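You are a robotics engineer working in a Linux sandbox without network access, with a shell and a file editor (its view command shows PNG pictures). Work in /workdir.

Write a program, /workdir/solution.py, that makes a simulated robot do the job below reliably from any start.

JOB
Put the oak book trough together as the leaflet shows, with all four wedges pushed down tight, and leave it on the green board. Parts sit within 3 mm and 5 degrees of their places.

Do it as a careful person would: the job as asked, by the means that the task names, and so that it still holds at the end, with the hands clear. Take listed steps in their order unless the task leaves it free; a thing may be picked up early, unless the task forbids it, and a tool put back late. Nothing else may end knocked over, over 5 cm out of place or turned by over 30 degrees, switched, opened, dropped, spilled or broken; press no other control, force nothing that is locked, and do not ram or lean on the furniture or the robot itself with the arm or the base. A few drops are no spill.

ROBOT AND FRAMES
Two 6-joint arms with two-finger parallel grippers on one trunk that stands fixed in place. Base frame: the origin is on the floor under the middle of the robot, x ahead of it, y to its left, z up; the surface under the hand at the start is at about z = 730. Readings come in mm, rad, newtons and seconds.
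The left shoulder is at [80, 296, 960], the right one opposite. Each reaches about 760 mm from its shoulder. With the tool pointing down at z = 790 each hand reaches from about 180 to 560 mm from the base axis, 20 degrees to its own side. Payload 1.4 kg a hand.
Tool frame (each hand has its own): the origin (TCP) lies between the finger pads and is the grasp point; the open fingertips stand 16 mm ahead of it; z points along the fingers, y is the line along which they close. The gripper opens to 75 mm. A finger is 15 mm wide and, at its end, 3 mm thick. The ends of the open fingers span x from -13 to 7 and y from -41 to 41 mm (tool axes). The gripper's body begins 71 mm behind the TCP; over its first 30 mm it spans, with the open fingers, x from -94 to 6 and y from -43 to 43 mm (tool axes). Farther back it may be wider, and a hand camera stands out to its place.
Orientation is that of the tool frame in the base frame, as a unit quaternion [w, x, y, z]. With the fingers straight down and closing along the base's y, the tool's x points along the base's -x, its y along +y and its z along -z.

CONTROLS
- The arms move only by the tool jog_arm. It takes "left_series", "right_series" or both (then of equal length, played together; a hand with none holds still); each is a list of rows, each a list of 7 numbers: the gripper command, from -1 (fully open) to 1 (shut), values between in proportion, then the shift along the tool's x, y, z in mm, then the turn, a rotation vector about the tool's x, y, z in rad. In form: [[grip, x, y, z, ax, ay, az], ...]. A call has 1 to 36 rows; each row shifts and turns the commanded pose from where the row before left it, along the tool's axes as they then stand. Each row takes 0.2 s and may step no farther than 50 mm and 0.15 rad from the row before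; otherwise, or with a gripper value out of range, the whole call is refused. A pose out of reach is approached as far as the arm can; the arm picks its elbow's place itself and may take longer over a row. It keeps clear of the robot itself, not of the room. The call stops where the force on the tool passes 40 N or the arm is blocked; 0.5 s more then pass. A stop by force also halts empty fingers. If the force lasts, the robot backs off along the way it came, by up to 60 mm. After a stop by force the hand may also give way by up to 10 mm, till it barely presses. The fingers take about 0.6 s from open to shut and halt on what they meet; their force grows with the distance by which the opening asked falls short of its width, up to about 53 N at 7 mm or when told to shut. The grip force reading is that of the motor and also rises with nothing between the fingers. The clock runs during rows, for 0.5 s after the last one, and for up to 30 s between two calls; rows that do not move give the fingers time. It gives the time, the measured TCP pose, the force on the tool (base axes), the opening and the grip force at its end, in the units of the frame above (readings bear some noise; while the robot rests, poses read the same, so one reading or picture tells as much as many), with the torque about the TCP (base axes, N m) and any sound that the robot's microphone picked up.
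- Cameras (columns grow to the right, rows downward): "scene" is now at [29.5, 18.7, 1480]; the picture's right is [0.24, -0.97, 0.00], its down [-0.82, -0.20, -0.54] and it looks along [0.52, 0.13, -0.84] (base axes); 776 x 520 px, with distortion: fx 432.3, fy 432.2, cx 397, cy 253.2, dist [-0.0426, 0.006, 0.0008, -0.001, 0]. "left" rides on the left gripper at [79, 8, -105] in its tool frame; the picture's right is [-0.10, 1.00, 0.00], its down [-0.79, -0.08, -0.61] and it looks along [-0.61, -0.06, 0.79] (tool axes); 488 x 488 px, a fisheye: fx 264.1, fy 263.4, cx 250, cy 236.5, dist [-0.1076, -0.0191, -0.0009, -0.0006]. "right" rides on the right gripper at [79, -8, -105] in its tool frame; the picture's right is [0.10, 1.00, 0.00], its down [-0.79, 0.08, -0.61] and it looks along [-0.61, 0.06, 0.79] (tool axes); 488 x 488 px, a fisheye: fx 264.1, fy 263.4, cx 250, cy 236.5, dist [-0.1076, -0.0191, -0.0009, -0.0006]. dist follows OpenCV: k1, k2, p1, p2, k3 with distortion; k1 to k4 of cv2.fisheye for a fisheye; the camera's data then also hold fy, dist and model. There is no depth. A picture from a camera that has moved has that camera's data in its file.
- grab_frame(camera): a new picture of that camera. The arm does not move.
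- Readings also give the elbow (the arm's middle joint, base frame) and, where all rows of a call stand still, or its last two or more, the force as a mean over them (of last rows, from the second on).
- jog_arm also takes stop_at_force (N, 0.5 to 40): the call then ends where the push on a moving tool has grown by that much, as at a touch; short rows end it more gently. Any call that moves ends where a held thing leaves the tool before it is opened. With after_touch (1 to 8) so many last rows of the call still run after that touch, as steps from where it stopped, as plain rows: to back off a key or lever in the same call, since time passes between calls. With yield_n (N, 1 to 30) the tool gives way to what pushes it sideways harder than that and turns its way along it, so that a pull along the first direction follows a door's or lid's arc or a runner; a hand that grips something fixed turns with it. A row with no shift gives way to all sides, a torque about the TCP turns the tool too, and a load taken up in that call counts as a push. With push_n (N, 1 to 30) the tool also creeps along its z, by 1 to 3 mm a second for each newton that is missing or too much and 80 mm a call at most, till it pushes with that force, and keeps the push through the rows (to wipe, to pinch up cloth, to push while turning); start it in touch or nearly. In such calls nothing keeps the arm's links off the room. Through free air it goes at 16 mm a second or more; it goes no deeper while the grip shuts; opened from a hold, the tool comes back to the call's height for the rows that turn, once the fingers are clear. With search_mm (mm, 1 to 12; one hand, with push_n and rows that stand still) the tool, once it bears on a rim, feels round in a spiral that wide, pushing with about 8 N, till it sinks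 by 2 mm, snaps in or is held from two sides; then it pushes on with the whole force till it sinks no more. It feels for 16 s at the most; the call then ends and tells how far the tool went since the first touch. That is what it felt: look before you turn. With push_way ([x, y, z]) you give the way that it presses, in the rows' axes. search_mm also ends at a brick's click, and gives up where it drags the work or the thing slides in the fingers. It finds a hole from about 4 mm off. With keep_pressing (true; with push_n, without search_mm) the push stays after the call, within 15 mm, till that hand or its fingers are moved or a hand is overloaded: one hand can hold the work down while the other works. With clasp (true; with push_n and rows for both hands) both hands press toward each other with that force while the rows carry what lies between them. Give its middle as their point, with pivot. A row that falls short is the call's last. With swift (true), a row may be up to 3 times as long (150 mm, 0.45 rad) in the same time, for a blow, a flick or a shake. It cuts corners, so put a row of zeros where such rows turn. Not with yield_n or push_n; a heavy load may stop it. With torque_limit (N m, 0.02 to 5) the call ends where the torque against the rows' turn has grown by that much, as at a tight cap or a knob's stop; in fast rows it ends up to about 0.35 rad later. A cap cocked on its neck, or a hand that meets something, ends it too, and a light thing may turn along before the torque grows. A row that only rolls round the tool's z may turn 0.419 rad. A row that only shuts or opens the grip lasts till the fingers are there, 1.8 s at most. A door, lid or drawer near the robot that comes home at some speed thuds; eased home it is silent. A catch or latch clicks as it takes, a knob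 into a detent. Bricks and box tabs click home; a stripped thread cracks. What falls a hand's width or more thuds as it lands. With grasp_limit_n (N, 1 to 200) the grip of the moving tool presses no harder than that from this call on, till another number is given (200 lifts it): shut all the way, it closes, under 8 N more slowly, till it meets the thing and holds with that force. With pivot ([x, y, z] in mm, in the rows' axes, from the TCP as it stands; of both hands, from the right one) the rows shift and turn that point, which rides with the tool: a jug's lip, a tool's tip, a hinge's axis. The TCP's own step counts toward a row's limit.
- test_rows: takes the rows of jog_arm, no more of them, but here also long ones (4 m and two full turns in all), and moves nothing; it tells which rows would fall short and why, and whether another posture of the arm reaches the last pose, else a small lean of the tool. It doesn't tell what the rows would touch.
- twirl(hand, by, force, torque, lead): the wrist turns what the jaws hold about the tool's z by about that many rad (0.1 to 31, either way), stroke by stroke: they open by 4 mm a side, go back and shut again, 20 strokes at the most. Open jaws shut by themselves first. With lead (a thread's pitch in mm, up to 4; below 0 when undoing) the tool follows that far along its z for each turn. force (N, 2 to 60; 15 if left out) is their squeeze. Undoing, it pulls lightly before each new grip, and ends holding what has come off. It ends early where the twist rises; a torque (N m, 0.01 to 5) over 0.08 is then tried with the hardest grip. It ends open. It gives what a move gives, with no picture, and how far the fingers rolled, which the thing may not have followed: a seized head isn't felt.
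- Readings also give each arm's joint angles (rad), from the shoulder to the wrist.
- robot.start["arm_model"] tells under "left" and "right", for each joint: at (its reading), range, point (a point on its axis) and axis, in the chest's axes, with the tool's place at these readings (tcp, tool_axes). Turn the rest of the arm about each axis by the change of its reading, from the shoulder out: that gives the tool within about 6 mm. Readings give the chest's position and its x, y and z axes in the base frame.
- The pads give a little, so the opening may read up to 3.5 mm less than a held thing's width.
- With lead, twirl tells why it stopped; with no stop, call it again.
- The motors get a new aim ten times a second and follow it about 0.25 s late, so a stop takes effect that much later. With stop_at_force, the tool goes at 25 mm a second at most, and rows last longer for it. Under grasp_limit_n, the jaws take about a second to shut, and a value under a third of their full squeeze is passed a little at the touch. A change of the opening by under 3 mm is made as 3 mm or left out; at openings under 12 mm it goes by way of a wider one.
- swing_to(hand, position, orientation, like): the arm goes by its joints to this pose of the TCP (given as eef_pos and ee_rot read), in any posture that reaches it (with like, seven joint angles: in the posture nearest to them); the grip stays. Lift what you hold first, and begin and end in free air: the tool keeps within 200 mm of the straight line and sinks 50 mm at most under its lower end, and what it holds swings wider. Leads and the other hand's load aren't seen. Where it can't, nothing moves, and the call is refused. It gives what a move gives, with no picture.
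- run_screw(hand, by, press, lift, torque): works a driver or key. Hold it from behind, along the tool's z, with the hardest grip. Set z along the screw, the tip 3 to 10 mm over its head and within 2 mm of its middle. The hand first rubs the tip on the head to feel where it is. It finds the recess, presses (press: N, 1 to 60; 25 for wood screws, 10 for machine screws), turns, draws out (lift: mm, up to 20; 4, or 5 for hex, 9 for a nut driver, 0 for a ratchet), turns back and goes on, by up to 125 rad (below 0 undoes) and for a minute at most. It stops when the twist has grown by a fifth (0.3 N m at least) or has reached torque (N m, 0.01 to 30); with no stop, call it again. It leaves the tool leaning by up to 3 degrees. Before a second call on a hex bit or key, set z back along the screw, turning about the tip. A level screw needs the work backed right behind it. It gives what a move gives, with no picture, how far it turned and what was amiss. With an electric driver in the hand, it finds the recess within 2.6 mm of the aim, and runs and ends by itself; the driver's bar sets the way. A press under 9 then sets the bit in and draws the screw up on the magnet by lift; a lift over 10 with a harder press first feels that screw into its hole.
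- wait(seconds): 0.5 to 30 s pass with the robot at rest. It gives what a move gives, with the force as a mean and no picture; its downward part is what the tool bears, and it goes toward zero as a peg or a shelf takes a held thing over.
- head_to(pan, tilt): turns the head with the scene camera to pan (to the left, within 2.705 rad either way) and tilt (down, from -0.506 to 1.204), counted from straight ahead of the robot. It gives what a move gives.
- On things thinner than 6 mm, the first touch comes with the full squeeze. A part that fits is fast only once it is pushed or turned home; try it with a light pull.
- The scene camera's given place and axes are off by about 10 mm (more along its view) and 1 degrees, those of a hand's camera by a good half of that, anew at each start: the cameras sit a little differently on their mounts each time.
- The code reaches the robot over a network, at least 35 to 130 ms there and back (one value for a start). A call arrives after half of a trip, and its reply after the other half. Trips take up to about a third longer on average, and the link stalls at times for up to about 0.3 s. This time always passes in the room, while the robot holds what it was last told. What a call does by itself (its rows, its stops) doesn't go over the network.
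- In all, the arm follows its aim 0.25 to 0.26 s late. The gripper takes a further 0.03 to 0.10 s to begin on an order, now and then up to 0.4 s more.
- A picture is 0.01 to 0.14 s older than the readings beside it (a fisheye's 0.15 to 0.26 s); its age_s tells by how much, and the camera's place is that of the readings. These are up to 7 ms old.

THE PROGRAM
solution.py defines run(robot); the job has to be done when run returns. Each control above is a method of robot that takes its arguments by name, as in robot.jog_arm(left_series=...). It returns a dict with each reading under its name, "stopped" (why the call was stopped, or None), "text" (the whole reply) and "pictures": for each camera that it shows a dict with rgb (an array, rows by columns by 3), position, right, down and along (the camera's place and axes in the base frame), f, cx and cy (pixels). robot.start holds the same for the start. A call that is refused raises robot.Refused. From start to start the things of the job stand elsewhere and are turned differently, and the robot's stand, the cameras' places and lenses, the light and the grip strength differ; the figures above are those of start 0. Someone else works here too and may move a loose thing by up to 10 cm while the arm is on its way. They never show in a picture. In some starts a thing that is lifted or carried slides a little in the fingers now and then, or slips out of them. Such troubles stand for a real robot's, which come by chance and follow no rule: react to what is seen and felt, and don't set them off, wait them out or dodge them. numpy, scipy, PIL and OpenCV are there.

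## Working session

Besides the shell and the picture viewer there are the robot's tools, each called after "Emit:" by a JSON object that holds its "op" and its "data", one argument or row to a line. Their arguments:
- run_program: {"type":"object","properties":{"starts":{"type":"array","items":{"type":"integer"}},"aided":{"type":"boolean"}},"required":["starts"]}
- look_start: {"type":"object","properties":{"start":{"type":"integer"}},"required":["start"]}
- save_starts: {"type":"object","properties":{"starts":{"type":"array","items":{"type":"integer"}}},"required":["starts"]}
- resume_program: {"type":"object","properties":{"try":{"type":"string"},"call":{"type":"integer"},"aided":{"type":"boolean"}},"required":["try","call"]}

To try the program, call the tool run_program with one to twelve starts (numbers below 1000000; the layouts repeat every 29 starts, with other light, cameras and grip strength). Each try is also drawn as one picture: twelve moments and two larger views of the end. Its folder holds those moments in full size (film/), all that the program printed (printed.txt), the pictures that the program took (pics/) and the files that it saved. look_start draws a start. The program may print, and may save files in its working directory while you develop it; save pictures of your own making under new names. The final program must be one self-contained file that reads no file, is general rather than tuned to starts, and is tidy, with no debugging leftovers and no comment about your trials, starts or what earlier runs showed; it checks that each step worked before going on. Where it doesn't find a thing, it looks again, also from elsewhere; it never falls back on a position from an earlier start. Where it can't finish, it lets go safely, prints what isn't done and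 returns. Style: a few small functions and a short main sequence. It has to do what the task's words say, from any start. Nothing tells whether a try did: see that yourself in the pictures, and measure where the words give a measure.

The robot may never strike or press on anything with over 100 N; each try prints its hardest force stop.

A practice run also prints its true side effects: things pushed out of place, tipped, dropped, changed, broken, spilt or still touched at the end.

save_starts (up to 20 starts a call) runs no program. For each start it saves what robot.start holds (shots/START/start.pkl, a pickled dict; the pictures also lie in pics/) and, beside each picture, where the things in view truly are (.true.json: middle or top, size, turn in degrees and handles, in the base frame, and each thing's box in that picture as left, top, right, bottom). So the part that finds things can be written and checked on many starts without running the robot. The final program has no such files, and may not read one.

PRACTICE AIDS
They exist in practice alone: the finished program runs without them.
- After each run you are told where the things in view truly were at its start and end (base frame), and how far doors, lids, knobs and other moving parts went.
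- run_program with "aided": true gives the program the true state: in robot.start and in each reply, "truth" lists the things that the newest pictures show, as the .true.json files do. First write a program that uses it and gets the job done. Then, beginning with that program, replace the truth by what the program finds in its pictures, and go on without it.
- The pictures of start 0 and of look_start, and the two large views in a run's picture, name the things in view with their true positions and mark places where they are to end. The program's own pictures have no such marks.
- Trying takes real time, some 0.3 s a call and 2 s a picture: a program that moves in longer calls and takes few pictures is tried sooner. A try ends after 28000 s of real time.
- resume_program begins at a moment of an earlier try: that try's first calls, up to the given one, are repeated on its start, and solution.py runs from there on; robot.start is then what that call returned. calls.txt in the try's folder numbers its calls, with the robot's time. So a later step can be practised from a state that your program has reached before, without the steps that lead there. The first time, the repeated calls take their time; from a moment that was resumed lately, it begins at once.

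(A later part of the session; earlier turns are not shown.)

View /tmp/a.png

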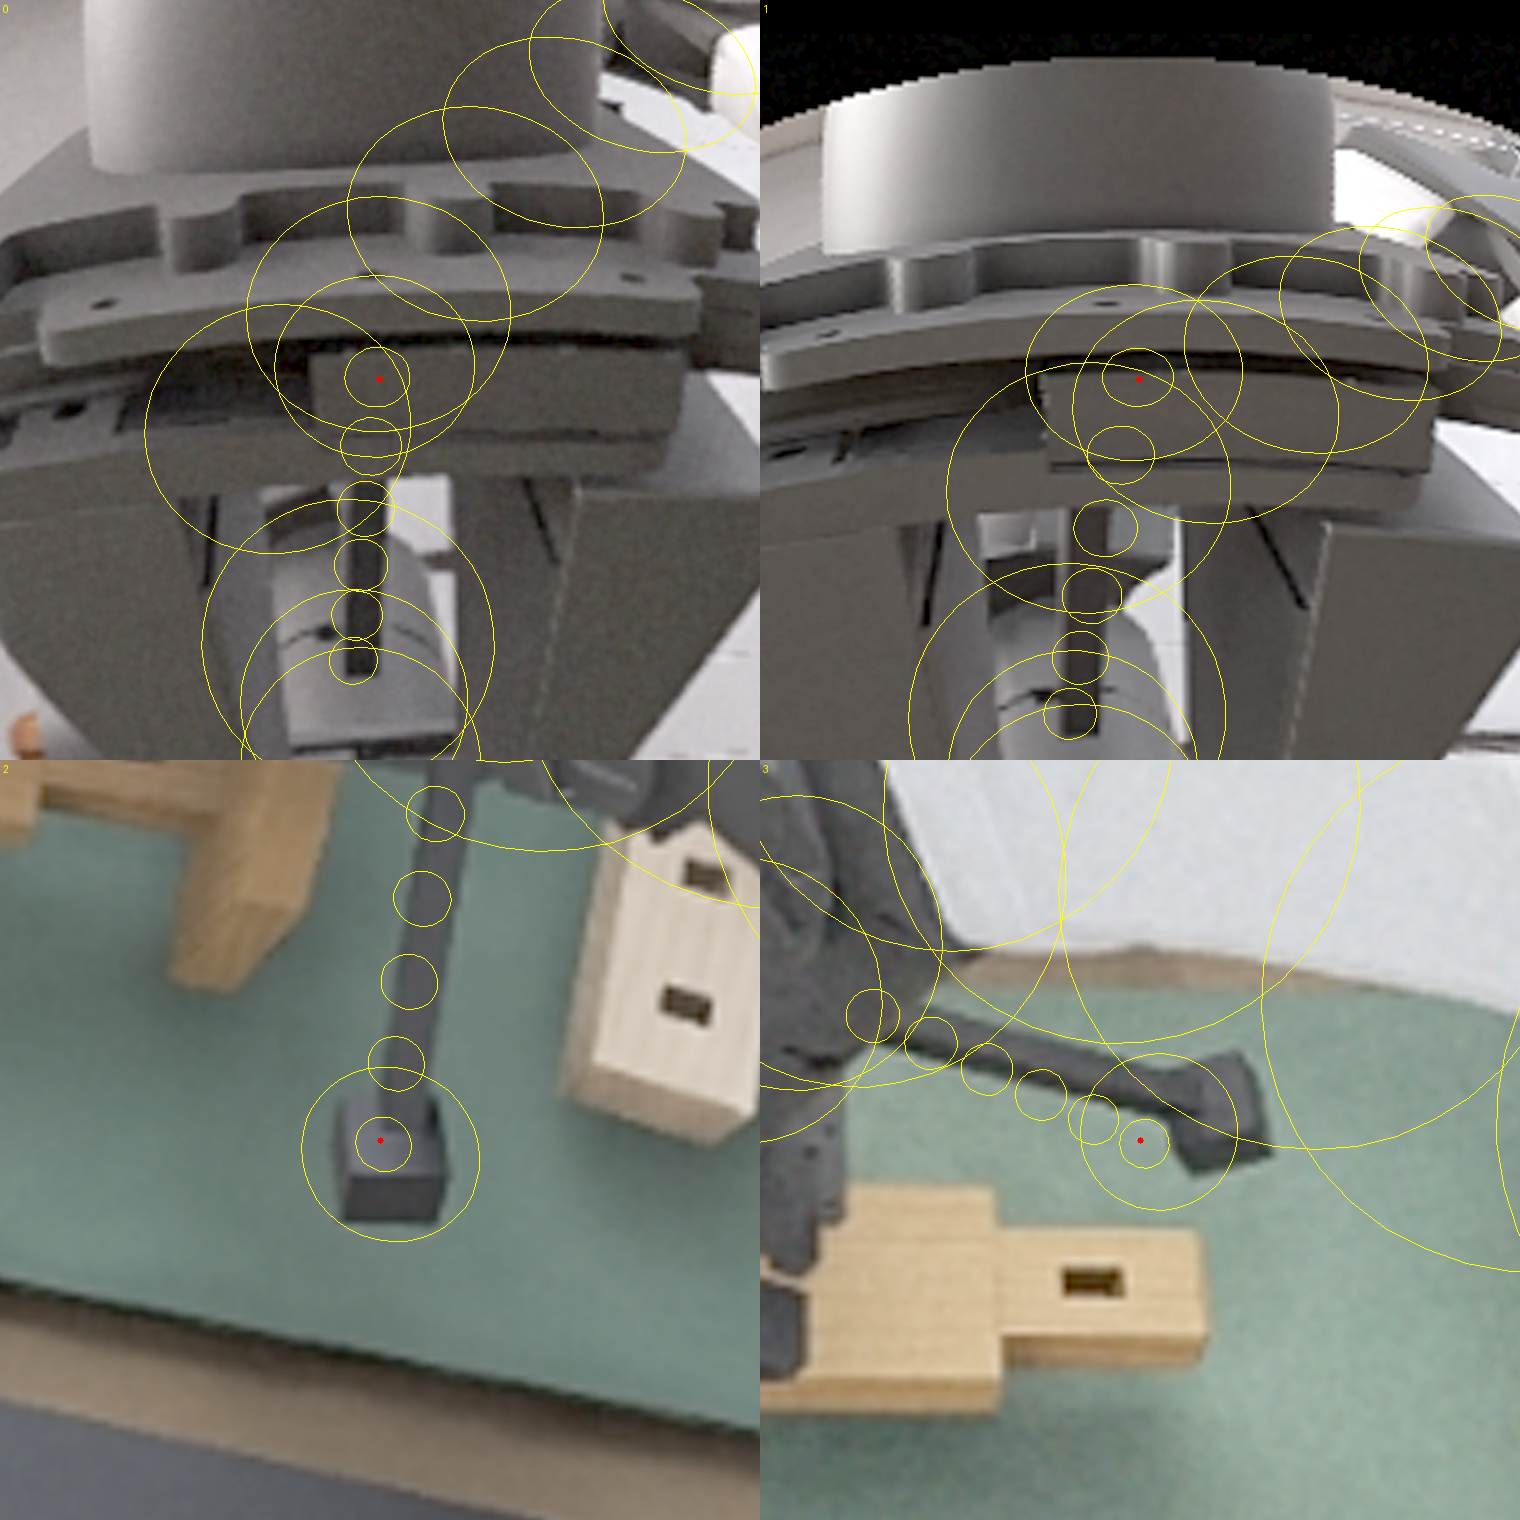

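```bash
cd /workdir; show(){ n=$(grep -a -n "INJECT drop" runs/034_start$1/log.txt | head -1 | cut -d: -f1); echo "=== $1"; sed -n "$n,$((n+$2))p" runs/034_start$1/log.txt | grep -av "tilt \|^park\|^find_again\|^fasten\|^supply" | cut -c1-170; }; show 89 75; show 92 90; grep -a "dark wedge\|rail" runs/034_start92/truth.txt | awk '$2>200' | head -40
```

```text
=== 89
INJECT drop ('wedge', 'left') [388.29 -10.18 840.44   2.53  -1.63   3.17]
PRINT While wedging the shelf on the left: the arm was stopped: the held thing left the tool
recover False
  choose best_grasp [  0.23   0.74  34.48 -98.42 133.88  14.21] 1.00 (0.0s)
  choose best_grasp [  0.23   0.74  34.48 -98.42 133.88  14.21] 1.00 (0.0s)
take right hand wedge
  choose come_near  1.00 (0.0s)
  look 41 t=238 (0.4s) 0.88 r[-0.2 -3.4  1.4 -0.3  0.6  0.3] s0.91/118 r0.96/186 e1.00/43 w0.10/50
search wedge
    found True 0.83 [335.73 -90.71 729.04   3.26   0.09   1.67]
  look 42 t=242 (0.3s) 0.94 r[-0.7  0.7 -0.6  0.1 -0.2 -0. ] s1.00/71 r0.95/91 e0.71/14 e0.90/126 b1.00/22 w0.68/22
search wedge
    found True 0.92 [ 368.84  -94.72  744.84    1.95 -122.95 -129.91]
PRINT While wedging the shelf on the left: the right hand cannot reach its place
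recover False
  choose best_grasp [ -0.02  12.48  22.68  56.64  56.74 -76.36] 0.53 (0.0s)
  choose best_grasp [ -0.02  12.48  22.68  56.64  56.74 -76.36] 0.53 (0.0s)
take right hand wedge
  choose come_near  1.00 (0.0s)
  look 43 t=255 (0.3s) 0.97 r[ 0.8 -1.1 -0.   0.   0.2  0.2] s0.93/86 r0.95/136 e1.00/17 e1.00/60 w0.98/51
  look 44 t=259 (0.2s) 0.98 r[ 0.   0.  -0.7  0.1 -0.1 -0.2] s0.95/85 r0.97/118 e1.00/28 w0.97/63
  look 45 t=263 (0.2s) 0.97 r[-0.2 -0.1  0.1 -0.2 -0.1 -0.1] s0.95/78 r0.97/115 w0.95/64
lift right hand 40
  look 46 t=267 (0.2s) 0.97 r[0.2 0.  0.3 0.2 0.1 0.1] s0.95/109 r0.97/125 e1.00/14 w0.94/33
lay_by shelf
hand_over right hand left hand
  choose hand_over  -2.04 (0.3s)
PRINT While wedging the shelf on the left: the right hand cannot reach its place
recover True
set_aside right hand
  choose set_aside [ 381.52 -144.88  744.8   -86.79   -1.58    1.68] 1.00 (0.0s)
  look 47 t=271 (0.2s) 0.96 r[ 0.   0.1  0.3 -0.  -0.   0.2] s0.96/57 r0.93/58 e0.97/178 b0.95/44 w0.94/32
  look 48 t=274 (0.2s) 0.98 r[ 0.1  0.1 -0.2 -0.   0.1  0.1] s1.00/43 r0.94/50 e0.99/174 b0.95/37 w0.97/33
release right hand
  look 49 t=279 (0.3s) 0.97 r[ 0.7  0.5  0.3  0.1 -0.2  0. ] s0.92/50 r0.94/85 e0.97/194 b1.00/66 w0.98/55
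  choose best_grasp [ -0.03 -12.49  22.6  -71.19  71.37  67.85] 1.00 (0.0s)
  choose best_grasp [ -0.03 -12.49  22.6  -71.19  71.37  67.85] 1.00 (0.0s)
take right hand wedge
  choose come_near  1.00 (0.0s)
  look 50 t=290 (0.3s) 0.98 r[-0.6  0.1  0.6  0.1  0.1 -0.2] s0.91/58 r0.99/71 e0.99/123 b1.00/73 w1.00/58
  look 51 t=294 (0.3s) 0.99 r[-0.5  0.3 -0.9 -0.1 -0.2  0.1] s0.97/29 r1.00/42 e0.94/35 e1.00/98 b1.00/74 w1.00/68
  look 52 t=296 (0.2s) 0.98 r[ 0.   0.7  0.4  0.1 -0.   0.1] s0.94/17 r0.97/36 e0.88/50 e1.00/83 b1.00/61 w0.99/75
lift right hand 40
  look 53 t=300 (0.2s) 0.99 r[-0.4 -0.3 -0.3  0.   0.1 -0. ] s0.92/53 r1.00/70 e1.00/12 e1.00/106 b1.00/70 w1.00/32
lay_by shelf
hand_over right hand left hand
  choose hand_over  1.00 (0.0s)
  look 54 t=308 (0.2s) 0.93 r[ 2.4 -0.3 -3.4  0.1  0.5 -0.1] s1.00/82 r0.81/78 e0.96/147 w0.94/32
take left hand wedge
  choose come_near  1.00 (0.0s)
  look 55 t=314 (0.2s) 0.98 l[ 1.7  0.2  1.  -0.3 -0.  -0.1] s1.00/108 r0.99/119 e0.87/53 b0.95/19 w0.98/57
  look 56 t=316 (0.2s) 0.97 l[-0.3 -0.  -0.3  0.   0.1 -0. ] s1.00/110 r0.99/118 e0.81/58 b0.85/20 w0.99/71
  look 57 t=319 (0.2s) 0.95 l[ 1.2  0.9  0.5 -0.  -0.1  0.2] s1.00/115 r0.98/123 e0.77/66 b1.00/24 w0.93/71
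  look 58 t=323 (0.2s) 0.98 l[-0.5 -0.7 -0.  -0.   0.1 -0.1] s1.00/114 r0.98/121 e0.89/64 b0.96/25 w0.99/71
release right hand
=== 92
INJECT drop ('wedge', 'right') [ 364.37 -218.3   839.29    0.53   -0.46  -12.59]
PRINT While wedging the shelf on the left: the arm was stopped: the held thing left the tool
recover False
  choose best_grasp [   0.      0.09   34.5   124.93 -129.17    0.46] 1.00 (0.0s)
  choose best_grasp [   0.      0.09   34.5   124.93 -129.17    0.46] 1.00 (0.0s)
take right hand wedge
  choose come_near  1.00 (0.0s)
  look 40 t=253 (0.6s) 0.91 r[-0.5  0.   1.8  0.4  0.6  0.7] s0.65/55 r0.91/55 e1.00/127 b1.00/128 w0.34/44 w1.00/15 w1.00/15 w0.95/19
search wedge
    found True 0.83 [ 343.91 -187.36  729.01    3.32    0.06    0.88]
  look 41 t=258 (0.3s) 0.97 r[ 0.9 -1.4  0.1 -0.1  0.2 -0.3] s0.97/59 r0.95/136 e1.00/84 b1.00/96 w0.67/27
search wedge
    found True 0.67 [ 343.81 -191.12  728.94    3.38    0.06    0.39]
  look 42 t=267 (1.1s) 0.96 r[ 0.9 -1.7  1.  -0.3 -0.1  0.1] s1.00/49 r0.91/104 e1.00/76 b1.00/107 w0.74/27
PRINT While wedging the shelf on the left: the wedge has moved
recover False
search rail
    found True 0.99 [371.09 -45.69 749.     2.93  89.97  -2.93]
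search wedge
    found True 1.00 [ 263.91 -435.03  743.78  -82.69   59.36   82.86]
  choose best_grasp [-12.5    0.    22.02 127.4   -0.01 127.15] 1.00 (0.0s)
  choose best_grasp [-12.5    0.    22.02 127.4   -0.01 127.15] 1.00 (0.0s)
take right hand wedge
  choose come_near  1.00 (0.0s)
  look 43 t=286 (0.3s) 0.94 r[ 4.8  6.7 -0.4 -0.7 -0.4 -0.2] e0.93/58 b0.97/125 w0.86/64 w0.83/36 w0.91/32 w1.00/30
  look 44 t=292 (0.3s) 0.90 r[ 0.2  0.9 -0.3 -0.1  0.  -0. ] e0.87/15 b1.00/119 w0.67/81 w0.86/37 w0.89/38 w0.94/34
  look 45 t=300 (0.4s) 0.93 r[ 0.3  0.8 -0.3 -0.2  0.1 -0.1] b0.96/101 w0.80/87 w1.00/15 w1.00/22 w1.00/24
  look 46 t=308 (0.2s) 0.91 r[-0.4  0.8  0.   0.3  0.1  0. ] b0.97/95 w0.74/89 w1.00/16 w1.00/19
  look 47 t=316 (0.2s) 0.92 r[ 0.2  0.1 -0.1 -0.   0.   0.1] b0.96/95 w0.77/87 w1.00/16 w1.00/18
lift right hand 40
  look 48 t=320 (0.2s) 0.91 r[ 0.1 -0.6  0.6 -0.  -0.1  0.2] e0.88/16 b0.98/120 w0.80/74 w0.81/42 w0.84/38 w0.94/33
lay_by shelf
hand_over right hand left hand
  choose hand_over  -1.04 (0.6s)
PRINT While wedging the shelf on the left: the right hand cannot reach its place
recover True
set_aside right hand
  choose set_aside [ 533.28 -408.03  743.8  -101.23   41.31  101.23] 1.00 (0.3s)
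  look 49 t=333 (0.3s) 0.96 r[-5.8 -8.  -6.7  0.6  0.1 -0.1] e0.93/134 b1.00/113 w0.90/71 w0.83/12 w1.00/51
  look 50 t=337 (0.2s) 0.98 r[ 0.6 -0.4  0.1 -0.  -0.3 -0. ] e0.96/131 b1.00/111 w0.99/72 w0.97/63
release right hand
  look 51 t=342 (0.2s) 0.96 r[-0.7  0.5 -0.8  0.3  0.   0.1] e0.97/175 b1.00/109 w0.90/71 w1.00/14 w0.86/43
  choose best_grasp [ -12.5    -0.08   21.96 -126.89   -0.4  -127.31] 1.00 (0.0s)
  choose best_grasp [ -12.5    -0.08   21.96 -126.89   -0.4  -127.31] 1.00 (0.0s)
take right hand wedge
  choose come_near  1.00 (0.0s)
  look 52 t=354 (0.3s) 0.98 r[-1.   0.2  0.8  0.  -0.  -0. ] e0.98/165 b0.99/107 w0.99/68 w1.00/20 w0.91/33
  look 53 t=357 (0.2s) 0.98 r[ 0.8 -0.  -0.3 -0.2  0.  -0. ] e0.96/140 b1.00/108 w0.96/81 w1.00/53
  look 54 t=366 (0.2s) 0.97 r[ 0.4  0.9  0.6 -0.  -0.   0.1] e0.94/124 b1.00/107 w0.93/87 w0.98/64
  look 55 t=374 (0.2s) 0.98 r[-0.5 -0.6  0.1  0.2 -0.1 -0.1] e0.95/123 b1.00/106 w0.98/85 w0.98/64
  look 56 t=382 (0.2s) 0.97 r[-0.  -0.   0.  -0.1  0.1  0.1] e0.94/124 b1.00/106 w0.94/86 w1.00/56
lift right hand 40
  look 57 t=386 (0.2s) 0.98 r[-0.2 -0.9 -1.2  0.1 -0.1 -0.1] e0.96/158 b1.00/114 w0.99/72 w1.00/12 w0.98/46
lay_by shelf
hand_over right hand left hand
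  choose hand_over  -0.72 (0.5s)
PRINT While wedging the shelf on the left: the right hand cannot reach its place
recover True
set_aside right hand
  choose set_aside [ 533.28 -408.03  743.8  -101.23   41.31  101.23] 1.00 (0.0s)
  look 58 t=390 (0.2s) 0.97 r[ 0.6  0.4  0.4 -0.1 -0.   0.1] e0.95/141 b1.00/116 w0.99/74 w0.95/64
  look 59 t=392 (0.2s) 0.96 r[-0.2  0.3  0.5  0.   0.1  0.1] e0.91/137 b1.00/113 w1.00/72 w0.98/65
release right hand
  look 60 t=397 (0.2s) 0.98 r[-0.3 -0.9 -0.8  0.1 -0.  -0.1] e0.98/166 b1.00/116 w0.99/73 w0.90/21 w0.93/44
  choose best_grasp [-12.5    0.19  22.07 127.16  -0.99 126.5 ] 1.00 (0.0s)
36 218.4 dark wedge [ 324. -302.  817.] [17.0, 8.0, 64.0] -124.0
36 218.4 dark wedge [ 357. -323.  777.] [17.0, 8.0, 64.0] -124.0
36 218.4 dark wedge [ 390. -345.  777.] [17.0, 8.0, 64.0] -124.0
40 248.6 dark wedge [ 251. -404.  734.] [17.0, 8.0, 64.0] -162.0
42 267.1 trough rail [304. -52. 779.] [328.0, 18.0, 44.0] -73.0
43 276.2 trough rail [362. -39. 749.] [328.0, 18.0, 44.0] -93.0
48 319.7 dark wedge [ 252. -407.  774.] [17.0, 8.0, 64.0] -163.0
49 333.3 dark wedge [ 487. -388.  746.] [17.0, 8.0, 64.0] -134.0
50 337.1 dark wedge [ 504. -381.  745.] [17.0, 8.0, 64.0] -134.0
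51 341.7 dark wedge [ 504. -381.  744.] [17.0, 8.0, 64.0] -134.0
57 385.9 dark wedge [ 500. -380.  772.] [17.0, 8.0, 64.0] -134.0
58 389.6 dark wedge [ 499. -378.  747.] [17.0, 8.0, 64.0] -133.0
59 392.4 dark wedge [ 501. -378.  745.] [17.0, 8.0, 64.0] -133.0
60 396.9 dark wedge [ 501. -378.  744.] [17.0, 8.0, 64.0] -133.0
60 396.9 dark wedge [ 423. -368.  777.] [17.0, 8.0, 64.0] -124.0
66 441.5 dark wedge [ 497. -378.  770.] [17.0, 8.0, 64.0] -134.0
66 441.5 dark wedge [ 357. -323.  777.] [17.0, 8.0, 64.0] -124.0
66 441.5 dark wedge [ 390. -345.  777.] [17.0, 8.0, 64.0] -124.0
67 445.3 dark wedge [ 498. -374.  748.] [17.0, 8.0, 64.0] -134.0
68 448.2 dark wedge [ 502. -376.  745.] [17.0, 8.0, 64.0] -134.0
69 452.8 dark wedge [ 502. -376.  744.] [17.0, 8.0, 64.0] -134.0
75 500.6 dark wedge [ 496. -375.  773.] [17.0, 8.0, 64.0] -134.0
76 503.0 dark wedge [ 499. -376.  753.] [17.0, 8.0, 64.0] -134.0
77 506.0 dark wedge [ 504. -377.  745.] [17.0, 8.0, 64.0] -134.0
78 510.6 dark wedge [ 504. -377.  744.] [17.0, 8.0, 64.0] -134.0
```

```bash
cd /workdir; wc -l src/*; cat src/a_geom.py src/b_kit.py src/c_see.py src/d_kin.py
```

```text
  133 src/a_geom.py
   71 src/b_kit.py
  214 src/c_see.py
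   39 src/d_kin.py
  232 src/e_hand.py
  151 src/f_bench.py
  131 src/f_find.py
  164 src/g_move.py
  212 src/h_grip.py
  180 src/i_join.py
  149 src/j_wedge.py
   78 src/z_main.py
 1754 total
import collections
import functools
import itertools

import cv2
import numpy as np
from scipy.spatial import ConvexHull
from scipy.spatial.distance import cdist
from scipy.spatial.transform import Rotation

# ---------------------------------------------------------------- poses (4 x 4, mm)

X, Y, Z = np.eye(3)
norm = np.linalg.norm


def pose(at=(0, 0, 0), turn=(0, 0, 0)):
    """A pose from a position and a rotation vector (rad) or matrix."""
    T = np.eye(4)
    T[:3, :3] = turn if np.ndim(turn) == 2 else Rotation.from_rotvec(turn).as_matrix()
    T[:3, 3] = at
    return T


def shift(x=0.0, y=0.0, z=0.0):
    return pose((x, y, z))


def spin(axis, degrees):
    return pose(turn=axis * np.radians(degrees))


def inv(T):
    return pose(-T[:3, :3].T @ T[:3, 3], T[:3, :3].T)


def apply(T, points):
    return np.asarray(points, float) @ T[:3, :3].T + T[:3, 3]


def rotvec(T):
    return Rotation.from_matrix(T[:3, :3]).as_rotvec()


def gap(A, B):
    """Shift and turn (base axes) that take pose A to pose B."""
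    return np.r_[B[:3, 3] - A[:3, 3], rotvec(B @ inv(A))]


def moved(T, step):
    """Pose T shifted and turned about its own origin (base axes)."""
    return pose(T[:3, 3] + step[:3], pose(turn=step[3:])[:3, :3] @ T[:3, :3])


def lever(arm):
    """Turns a small motion about one point into the same motion about a point `arm` from it."""
    return np.block([[np.eye(3), np.cross(np.eye(3), arm).T], [np.zeros((3, 3)), np.eye(3)]])


def between(A, B, step):
    """Poses along the straight way from A to B, about `step` mm apart."""
    change = gap(A, B)
    count = int(max(norm(change[:3]), 300 * norm(change[3:])) / step) + 1
    return [moved(A, change * k / count) for k in range(1, count + 1)]


def heading(T):
    return np.degrees(np.arctan2(T[1, 0] - T[0, 1], T[0, 0] + T[1, 1]))


# ---------------------------------------------------------------- shapes


def box(xs, ys, zs):
    return np.array(list(itertools.product(xs, ys, zs)), float)


def planes(corners):
    return np.unique(ConvexHull(corners).equations.round(6), axis=0)


def span(faces, origin, rays):
    """Where the rays enter and leave a convex body, in ray lengths."""
    slope = rays @ faces[:, :3].T
    slope[np.abs(slope) < 1e-9] = 1e-9
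    t = -(faces[:, :3] @ origin + faces[:, 3]) / slope
    return np.where(slope < 0, t, 0).max(1).clip(0), np.where(slope > 0, t, 1e9).min(1)


class Shape:
    """Convex solids less convex holes, with points sampled along their sharp edges."""

    def __init__(self, solids, holes=(), colour="oak", pitch=1.5):
        self.solids, self.holes = [planes(c) for c in solids], [planes(c) for c in holes]
        self.pieces, self.corners, self.colour, self.pitch = solids, np.vstack(solids), colour, pitch
        edges = [self.edges(c, 1) for c in solids] + [self.edges(c, -1) for c in holes]
        self.points, self.along, self.side_a, self.side_b = (np.vstack(e) for e in zip(*edges))

    def contains(self, points, margin=0.0):
        def within(bodies, grow):
            return sum(((points @ f[:, :3].T + f[:, 3] < grow).all(-1) for f in bodies), np.zeros(points.shape[:-1], bool))
        return within(self.solids, margin) & ~within(self.holes, -margin)

    def distance(self, points):
        return np.min([(points @ f[:, :3].T + f[:, 3]).max(1) for f in self.solids], axis=0)

    def edges(self, corners, sign):
        """Point, direction and both face normals along the outer edges that this piece makes."""
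        faces, rows = planes(corners), []
        on = np.abs(corners @ faces[:, :3].T + faces[:, 3]) < 1e-3
        for i, j in itertools.combinations(range(len(corners)), 2):
            shared = faces[on[i] & on[j], :3] * sign
            if len(shared) == 2:
                length = norm(corners[j] - corners[i])
                along, n = (corners[j] - corners[i]) / length, int(length / self.pitch)
                for k in range(n):
                    p = corners[i] + along * length * (k + 0.5) / n
                    rows += [(p, along, shared[0] * s, shared[1] * t) for s, t in ([(1, 1)] if sign > 0 else [(1, -1), (-1, 1)])]
        p, along, a, b = (np.array(c) for c in zip(*rows))
        probes = [self.contains(p + 0.05 * (a * s + b * t)) for s, t in ((-1, -1), (1, -0.9), (-0.9, 1), (1, 1))]
        keep = probes[0] & ~probes[1] & ~probes[2] & ~probes[3]
        return p[keep], along[keep], a[keep], b[keep]

    def first_hit(self, origin, rays):
        """How far along each ray (in ray lengths) the shape begins."""
        first = np.full(len(rays), np.inf)
        holes = [span(f, origin, rays) for f in self.holes]
        for faces in self.solids:
            near, far = span(faces, origin, rays)
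            for enter, leave in holes:
                near = np.where((enter <= near + 1e-4) & (leave > near) & (leave > enter), leave + 1e-4, near)
            first = np.where(near < far, np.minimum(first, near), first)
        return first


# ---------------------------------------------------------------- the kit
# Part axes, as in the finished trough: x to the back, y to the left, z up.

BOARD_Z = 740.0
SHOULDER, TIP = 110.0, 164.0
ENTRY = TIP - SHOULDER
END_HALF = 9.0
SLOT_Y, SLOT_HALF = (126.2, 142.7), 4.2
MORTISE = {"shelf": (-21.0, 39.2), "rail": (45.2, 105.7)}
TENON = {"shelf": (16.0, 9.0), "rail": (9.0, 12.0)}
BODY = {"shelf": (29.0, 9.0), "rail": (9.0, 22.0)}
WEDGE_LENGTH, TIGHT = 64.0, 45.0
POCKETS = (-60, -20, 20, 60)
WEIGHT = {"shelf": 2.0, "rail": 1.5, "end": 1.8, "block": 1.1, "wedge": 0.05}


def bar_shape(kind):
    (w, h), (a, b) = BODY[kind], TENON[kind]
    tenons = np.vstack([box((-a, a), (1.5 - TIP, TIP - 1.5), (-b, b)), box((1.5 - a, a - 1.5), (-TIP, TIP), (1.5 - b, b - 1.5))])
    slots = [box((-SLOT_HALF, SLOT_HALF), np.multiply(SLOT_Y, s), (-b, b)) for s in (1, -1)]
    return Shape([box((-w, w), (-SHOULDER, SHOULDER), (-h, h)), tenons], slots)


def end_shape():
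    faces = (-END_HALF, END_HALF)
    outline = [(x, y, z) for x, z in ((-70, 0), (70, 0), (70, 125), (60, 135), (0, 135), (-70, 70)) for y in faces]
    holes = [np.vstack([box((-40, 40), faces, [0]), box((-40, 25), faces, [11.3])])]
    for kind, (x, z) in MORTISE.items():
        a, b = np.add(TENON[kind], 0.6)
        holes.append(box((x - a, x + a), faces, (z - b, z + b)))
    return Shape([np.array(outline, float)], holes)


SHAPES = {
    "board": Shape([box((-165, 165), (-380, 380), (-1, 0))], colour="green", pitch=4),
    "shelf": bar_shape("shelf"),
    "rail": bar_shape("rail"),
    "end": end_shape(),
    "block": Shape([box((-85, 85), (-22, 22), (0, 30))], colour="pale"),
    "wedge": Shape([np.vstack([box((-x, x), (-y, y), [z]) for x, y, z in
                               ((3, 4.1, 0), (3.8, 4.85, 0.8), (3.8, 8.35, 63.2), (3, 7.6, WEDGE_LENGTH))])], colour="dark", pitch=1),
}


def seat_of(kind):
    """Where a bar or the right end sits, in the axes of the left end."""
    if kind == "end":
        return shift(y=-2 * (SHOULDER + END_HALF))
    return shift(MORTISE[kind][0], -SHOULDER - END_HALF, MORTISE[kind][1])


def slot_of(kind, side, depth=TIGHT, short=0.0):
    """A wedge whose tip is so far down its slot, in the axes of a bar that is so far short of home.

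    At first its head leans away from the end; lower down its tip keeps away from the mortise's rim."""
    middle, lean = (np.interp(depth, (8, 22, TIGHT), values) for values in ((135.5, 136.6, 135.35), (7, 2, 3.2)))
    return shift(0, side * (middle + short / 2), TENON[kind][1]) @ spin(X, -lean * side) @ shift(z=-depth)


def finger_shape(sign):
    levels = [box((back, 7), (0, sign * thick), [z]) for z, back, thick in
              ((15, -6, 1.3), (-5, -22.5, 4.8), (-14, -28, 6.5), (-37, -43, 16), (-51.5, -57, 22), (-64, -57, 22))]
    return Shape([np.vstack(pair) for pair in zip(levels, levels[1:])], colour="grey")


FINGERS = {sign: finger_shape(sign) for sign in (1, -1)}
PALM = Shape([box((-94, 6), (-43, 43), (-101, -65))], pitch=10)
FINGER_POINTS = np.vstack([box(np.linspace(back, 7, int(-back / 12) + 2), (0, thick), [z]) for z, back, thick in
                           ((16, -7, 3), (6, -15, 4), (-5, -24, 5), (-15, -33, 7), (-26, -44, 12), (-38, -58, 17), (-52, -98, 22))])


# ---------------------------------------------------------------- seeing

COARSE, FINE = (36, 24), (16, 10, 6, 4, 2.5, 2)


class Thing:
    """Something with a pose: a part, a hand or a camera. It moves with its parent."""

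    def __init__(self, name, T, shape=None, parent=None):
        self.name, self.T, self.shape = name, T, shape
        self.parent, self.children = None, []
        self.found, self.in_view, self.handled = 0.0, 0, False
        self.attach(parent, 0, 0)

    def attach(self, parent, mm, degrees, frame=None):
        """From now on it rides on the parent, and may stray by so much along and about the frame's axes, else the base's."""
        if self.parent:
            self.parent.children.remove(self)
        if parent:
            parent.children.append(self)
        self.parent, self.slack = parent, np.r_[np.ones(3) * mm, np.ones(3) * np.radians(degrees)]
        self.pivot = None if frame is None else inv(self.T) @ frame

    def rest(self):
        if self.handled:
            self.attach(None, (3, 3, 0.4), (0.4, 0.4, 1.5))
        else:
            self.attach(None, (1.5, 1.5, 0), (0, 0, 1))

    def freedom(self, scale=1.0):
        frame = pose(self.at) if self.pivot is None else self.T @ self.pivot
        return lever(self.at - frame[:3, 3]) @ np.kron(np.eye(2), frame[:3, :3]) * self.slack * scale

    def place(self, T):
        motion = T @ inv(self.T)
        for child in self.children:
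            child.place(motion @ child.T)
        self.T = pose(T[:3, 3], rotvec(T))

    def lineage(self):
        return [self] + (self.parent.lineage() if self.parent else [])

    def family(self):
        return [self] + [t for child in self.children for t in child.family()]

    @property
    def at(self):
        return self.T[:3, 3]


def camera_pose(picture):
    T = pose(picture["position"], np.column_stack([picture[k] for k in ("right", "down", "along")]))
    return pose(T[:3, 3], rotvec(T))


class View:
    """A picture with its camera."""

    def __init__(self, picture, camera):
        self.lens, self.camera = picture, camera
        self.fisheye = picture["model"] == "fisheye"
        self.rgb = cv2.GaussianBlur(picture["rgb"].astype(np.float32), (0, 0), 0.6)
        if self.fisheye:
            grey = np.median(self.rgb[400:470, 215:285].reshape(-1, 3), axis=0) + 6
            self.rgb *= np.float32(grey[1] / grey) ** 0.8

    def project(self, points):
        """Pixels of base-frame points, and whether they fall inside the picture."""
        x, y, z = np.moveaxis(apply(inv(self.camera.T), points), -1, 0)
        k, lens = self.lens["dist"], self.lens
        r = np.hypot(x, y) + 1e-9
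        angle = np.arctan2(r, z)
        if self.fisheye:
            scale = angle * np.polyval([k[3], k[2], k[1], k[0], 1], angle ** 2) / r
            u, v = x * scale, y * scale
        else:
            x, y = x / np.maximum(z, 1), y / np.maximum(z, 1)
            r2 = x * x + y * y
            scale = np.polyval([k[4], k[1], k[0], 1], r2)
            u = x * scale + 2 * k[2] * x * y + k[3] * (r2 + 2 * x * x)
            v = y * scale + 2 * k[3] * x * y + k[2] * (r2 + 2 * y * y)
        u, v = lens["cx"] + lens["f"] * u, lens["cy"] + lens["fy"] * v
        rows, columns = self.rgb.shape[:2]
        inside = (angle < 1.03) & (u > 4) & (v > 4) & (u < columns - 5) & (v < rows - 5)
        return np.stack([u, v], -1), inside

    def sample(self, pixels):
        flat = pixels.reshape(len(pixels), -1, 2).astype(np.float32)
        return cv2.remap(self.rgb, flat, None, cv2.INTER_CUBIC, borderMode=cv2.BORDER_REPLICATE).reshape(pixels.shape[:-1] + (3,)).clip(0)


def likeness(rgb, colour):
    """0 to 1: how well pixels go with a material."""
    red, green, blue = np.moveaxis(np.log(rgb + 6), -1, 0)

    def above(value, level, width):
        return 0.5 + 0.5 * np.tanh((value - level) / width)
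    if colour == "green":
        return above(green - red, 0.07, 0.07)
    if colour == "oak":
        depth = np.clip((5.75 - green) / 0.75, 0.4, 1)  # bright light washes the colour out
        return above((red - green) / depth, 0.0, 0.07) * above((red - blue) / depth, 0.25, 0.15)
    if colour == "pale":
        return above(red - green, -0.04, 0.05) * above(red, 4.2, 0.3)
    if colour == "dark":
        return above(red - green, 0.1, 0.1) * above(-green, -4.5, 0.3)
    return above(-np.abs(red - blue), -0.3, 0.1) * above(-np.abs(red - green), -0.17, 0.06) * above(-green, -4.7, 0.3)


def visible_edges(view, thing, blockers):
    """Indices of the thing's edge points that the camera sees, and which of them lie on its outline."""
    shape, eye = thing.shape, apply(inv(thing.T), view.camera.at)
    to_eye = eye - shape.points
    distance = norm(to_eye, axis=1)
    a, b = ((side * to_eye).sum(1) / distance for side in (shape.side_a, shape.side_b))
    outline = (np.maximum(a, b) > 0.02) & (np.minimum(a, b) <= 0.02)
    crease = (np.minimum(a, b) > 0.2) & ((shape.side_a * shape.side_b).sum(1) < 0.5)
    points = apply(thing.T, shape.points)
    length = shape.pitch * view.lens["f"] / distance * norm(np.cross(shape.along, to_eye), axis=1) / distance
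    spaced = np.diff(np.floor(np.cumsum(length) / 3), prepend=-1) > 0
    index = np.flatnonzero((outline | crease) & spaced & view.project(points)[1])
    for T, blocker in blockers:
        local = inv(T)
        origin = apply(local, view.camera.at)
        index = index[blocker.first_hit(origin, apply(local, points[index]) - origin) > 1 - 0.6 / distance[index]]
    return index, outline[index]


def match_edges(view, thing, index, outline, reach):
    """For each edge point: where it is, its miss in pixels, the miss's change per mm, and a weight."""
    shape, R = thing.shape, thing.T[:3, :3]
    points = apply(thing.T, shape.points[index])
    pixels = view.project(points)[0]
    rate = np.stack([view.project(points + 0.1 * axis)[0] - pixels for axis in (X, Y, Z)], -1) / 0.1
    along = np.einsum("nij,nj->ni", rate, shape.along[index] @ R.T)
    along /= norm(along, axis=1, keepdims=True) + 1e-9
    out = along[:, ::-1] * [1, -1]
    bulge = np.einsum("nij,nj->ni", rate, (shape.side_a[index] + shape.side_b[index]) @ R.T)
    out *= np.where((out * bulge).sum(1) < 0, -1, 1)[:, None]
    steps = np.arange(-reach - 2, reach + 2.1, 0.5)
    line = pixels[:, None] + steps[:, None] * out[:, None]
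    profile = sum(view.sample(line + s * along[:, None]) for s in (-1.2, 0, 1.2)) / 3
    slope = norm(profile[:, 5:-3] - profile[:, 3:-5], axis=2)
    like = likeness(profile, shape.colour)
    inner, outer = like[:, :-8], like[:, 8:]
    fits = np.where(outline[:, None], inner * (1 - 0.8 * outer), 0.3 * np.minimum(inner, outer))
    contrast = slope / (norm(profile[:, 4:-4], axis=2) + 30)
    peak = np.zeros(slope.shape, bool)
    peak[:, 1:-1] = (slope[:, 1:-1] >= slope[:, :-2]) & (slope[:, 1:-1] > slope[:, 2:])
    quality = peak * fits * np.clip((contrast - 0.02) / 0.08, 0, 1)
    best = (quality * np.sqrt(contrast) * np.exp(-0.5 * (steps[4:-4] / (0.7 * reach)) ** 2)).argmax(1).clip(1, slope.shape[1] - 2)
    n = np.arange(len(best))
    left, mid, right = slope[n, best - 1], slope[n, best], slope[n, best + 1]
    miss = steps[4:-4][best] + 0.25 * (left - right) / np.minimum(left - 2 * mid + right, -1e-6)
    rate = np.einsum("ni,nij->nj", out, rate)
    near = np.hypot(1, 0.25 * norm(rate, axis=1))  # close to the lens, the shape's own errors show
    return points, miss.clip(-reach, reach) / near, rate / near[:, None], quality[n, best]


def edge_misses(views, things, freedom, blockers, reach):
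    """The edge points' misses, how the free motions change them, their weights, and a count of hits for each thing."""
    solid = [(t.T, t.shape) for t in [*things, *blockers]]
    rows, misses, weights, tally = [np.zeros((0, 6 * len(freedom)))], [[]], [[]], {t: np.zeros(2) for t in things}
    for view, thing in itertools.product(views, things):
        index, outline = visible_edges(view, thing, solid)
        if len(index):
            points, miss, rate, weight = match_edges(view, thing, index, outline, reach)
            if view.fisheye == views[0].fisheye:
                tally[thing] += ((weight > 0.05) & (np.abs(miss) < 1.3) & outline).sum(), outline.sum()
            signs = {f: (f in thing.lineage()) - (f in view.camera.lineage()) for f in freedom}
            rows.append(np.hstack([s * np.hstack([rate, np.cross(points - f.at, rate)]) @ freedom[f] for f, s in signs.items()]))
            misses.append(miss)
            weights.append(weight)
    return np.vstack(rows), np.concatenate(misses), np.concatenate(weights), tally


def fit(views, things, freedom, blockers=(), reaches=FINE):
    """Moves the things in `freedom` till the edges agree with the pictures.

    Notes on each thing how much of its outline is in view and what share of that was found; gives the share over all."""
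    free = list(freedom)
    total = np.zeros(6 * len(free))
    for reach in reaches:
        for _ in range(4):
            J, miss, weight, tally = edge_misses(views, things, freedom, blockers, reach)
            step = np.zeros(len(total))
            for scale in reach * np.array([0.8, 0.5, 0.35, 0.25]):
                w = weight / (1 + ((miss - J @ step) / scale) ** 2) ** 2 / (reach / 2) ** 2
                step = np.linalg.solve(J.T @ (J * w[:, None]) + np.eye(len(step)), J.T @ (w * miss) - total)
            total += step
            for f, change in zip(free, step.reshape(-1, 6)):
                f.place(moved(f.T, freedom[f] @ change))
            if np.abs(J @ step).max(initial=0) < reach / 4:
                break
    for thing, (found, seen) in tally.items():
        thing.found, thing.in_view = found / max(seen, 1), seen
    found, seen = sum(tally.values())
    return found / max(seen, 1)


def best_fit(views, things, thing, seeds, scale, blockers, passes=(COARSE, FINE), enough=0.85):
    """Fits one thing from several first guesses and keeps the best."""
    results = []
    for seed in seeds:
        thing.place(seed)
        shares = [fit(views, things, {thing: thing.freedom(scale)}, blockers, reaches) for reaches in passes]
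        results.append((shares[-1] * min(1, sum(t.in_view for t in things) / 12), thing.T))
        if results[-1][0] > enough:
            break
    share, T = max(results, key=lambda r: r[0])
    thing.place(T)
    return share


# ---------------------------------------------------------------- the arms' geometry

SIDES = {"left": 1, "right": -1}
JOINTS = [0, 1, 3, 4, 5, 6]
LOW, HIGH = np.array([-2.58, -1.53, 0.035, -1.53, 0.035, -2.05]), np.array([3.01, 2.05, 3.05, 1.53, 3.1, 2.05])
UPPER_ARM, FOREARM, CRANK, WRIST = 264.0, np.hypot(60, 245), np.arctan2(60, 245), 74.0
WRIST_TO_TCP = np.array([44.0, 0.0, 166.3])


def tool(yaw=0.0, pitch=0.0):
    """Fingers down and closing along y; then swung forward by pitch and round by yaw (degrees)."""
    return spin(Z, yaw) @ spin(Y, 180 - pitch)


def links(side, q):
    """Poses of the elbow, the forearm's end, the wrist and the tool."""
    s = SIDES[side]
    elbow = pose((60, 300 * s, 960), -s * q[0] * Z) @ pose((20, 0, 0), q[1] * Y) @ shift(z=UPPER_ARM)
    forearm = elbow @ pose(turn=(q[2] - CRANK) * Y) @ shift(z=FOREARM)
    wrist = forearm @ pose(turn=(q[3] + CRANK) * Y) @ pose((0, 0, WRIST), s * (np.pi / 2 - q[4]) * X)
    return elbow, forearm, wrist, wrist @ pose(turn=-s * q[5] * Z) @ pose(WRIST_TO_TCP)


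def joints_for(side, T):
    """Joint angles for a tool pose, and how far they stay from the arm's limits (below 0: out of reach)."""
    s = SIDES[side]
    x, y, z = apply(T, -WRIST_TO_TCP) - (60, 300 * s, 960)
    azimuth = np.arctan2(y, x)
    R = pose(turn=-azimuth * Z)[:3, :3] @ T[:3, :3]
    pitch = np.arctan2(R[0, 2], R[2, 2]) % (2 * np.pi)
    ahead, up = np.hypot(x, y) - 20 - WRIST * np.sin(pitch), z - WRIST * np.cos(pitch)
    stretch = (ahead ** 2 + up ** 2 - UPPER_ARM ** 2 - FOREARM ** 2) / (2 * UPPER_ARM * FOREARM)
    bend = np.arccos(np.clip(stretch, -1, 1))
    shoulder = np.arctan2(ahead, up) - np.arctan2(FOREARM * np.sin(bend), UPPER_ARM + FOREARM * np.cos(bend))
    q = np.array([-s * azimuth, shoulder, bend + CRANK, pitch - shoulder - bend - CRANK,
                  np.arccos(-s * R[1, 2]), -s * np.arctan2(R[1, 0], R[1, 1])])
    return q, min((q - LOW).min(), (HIGH - q).min(), 0.98 - stretch)
```

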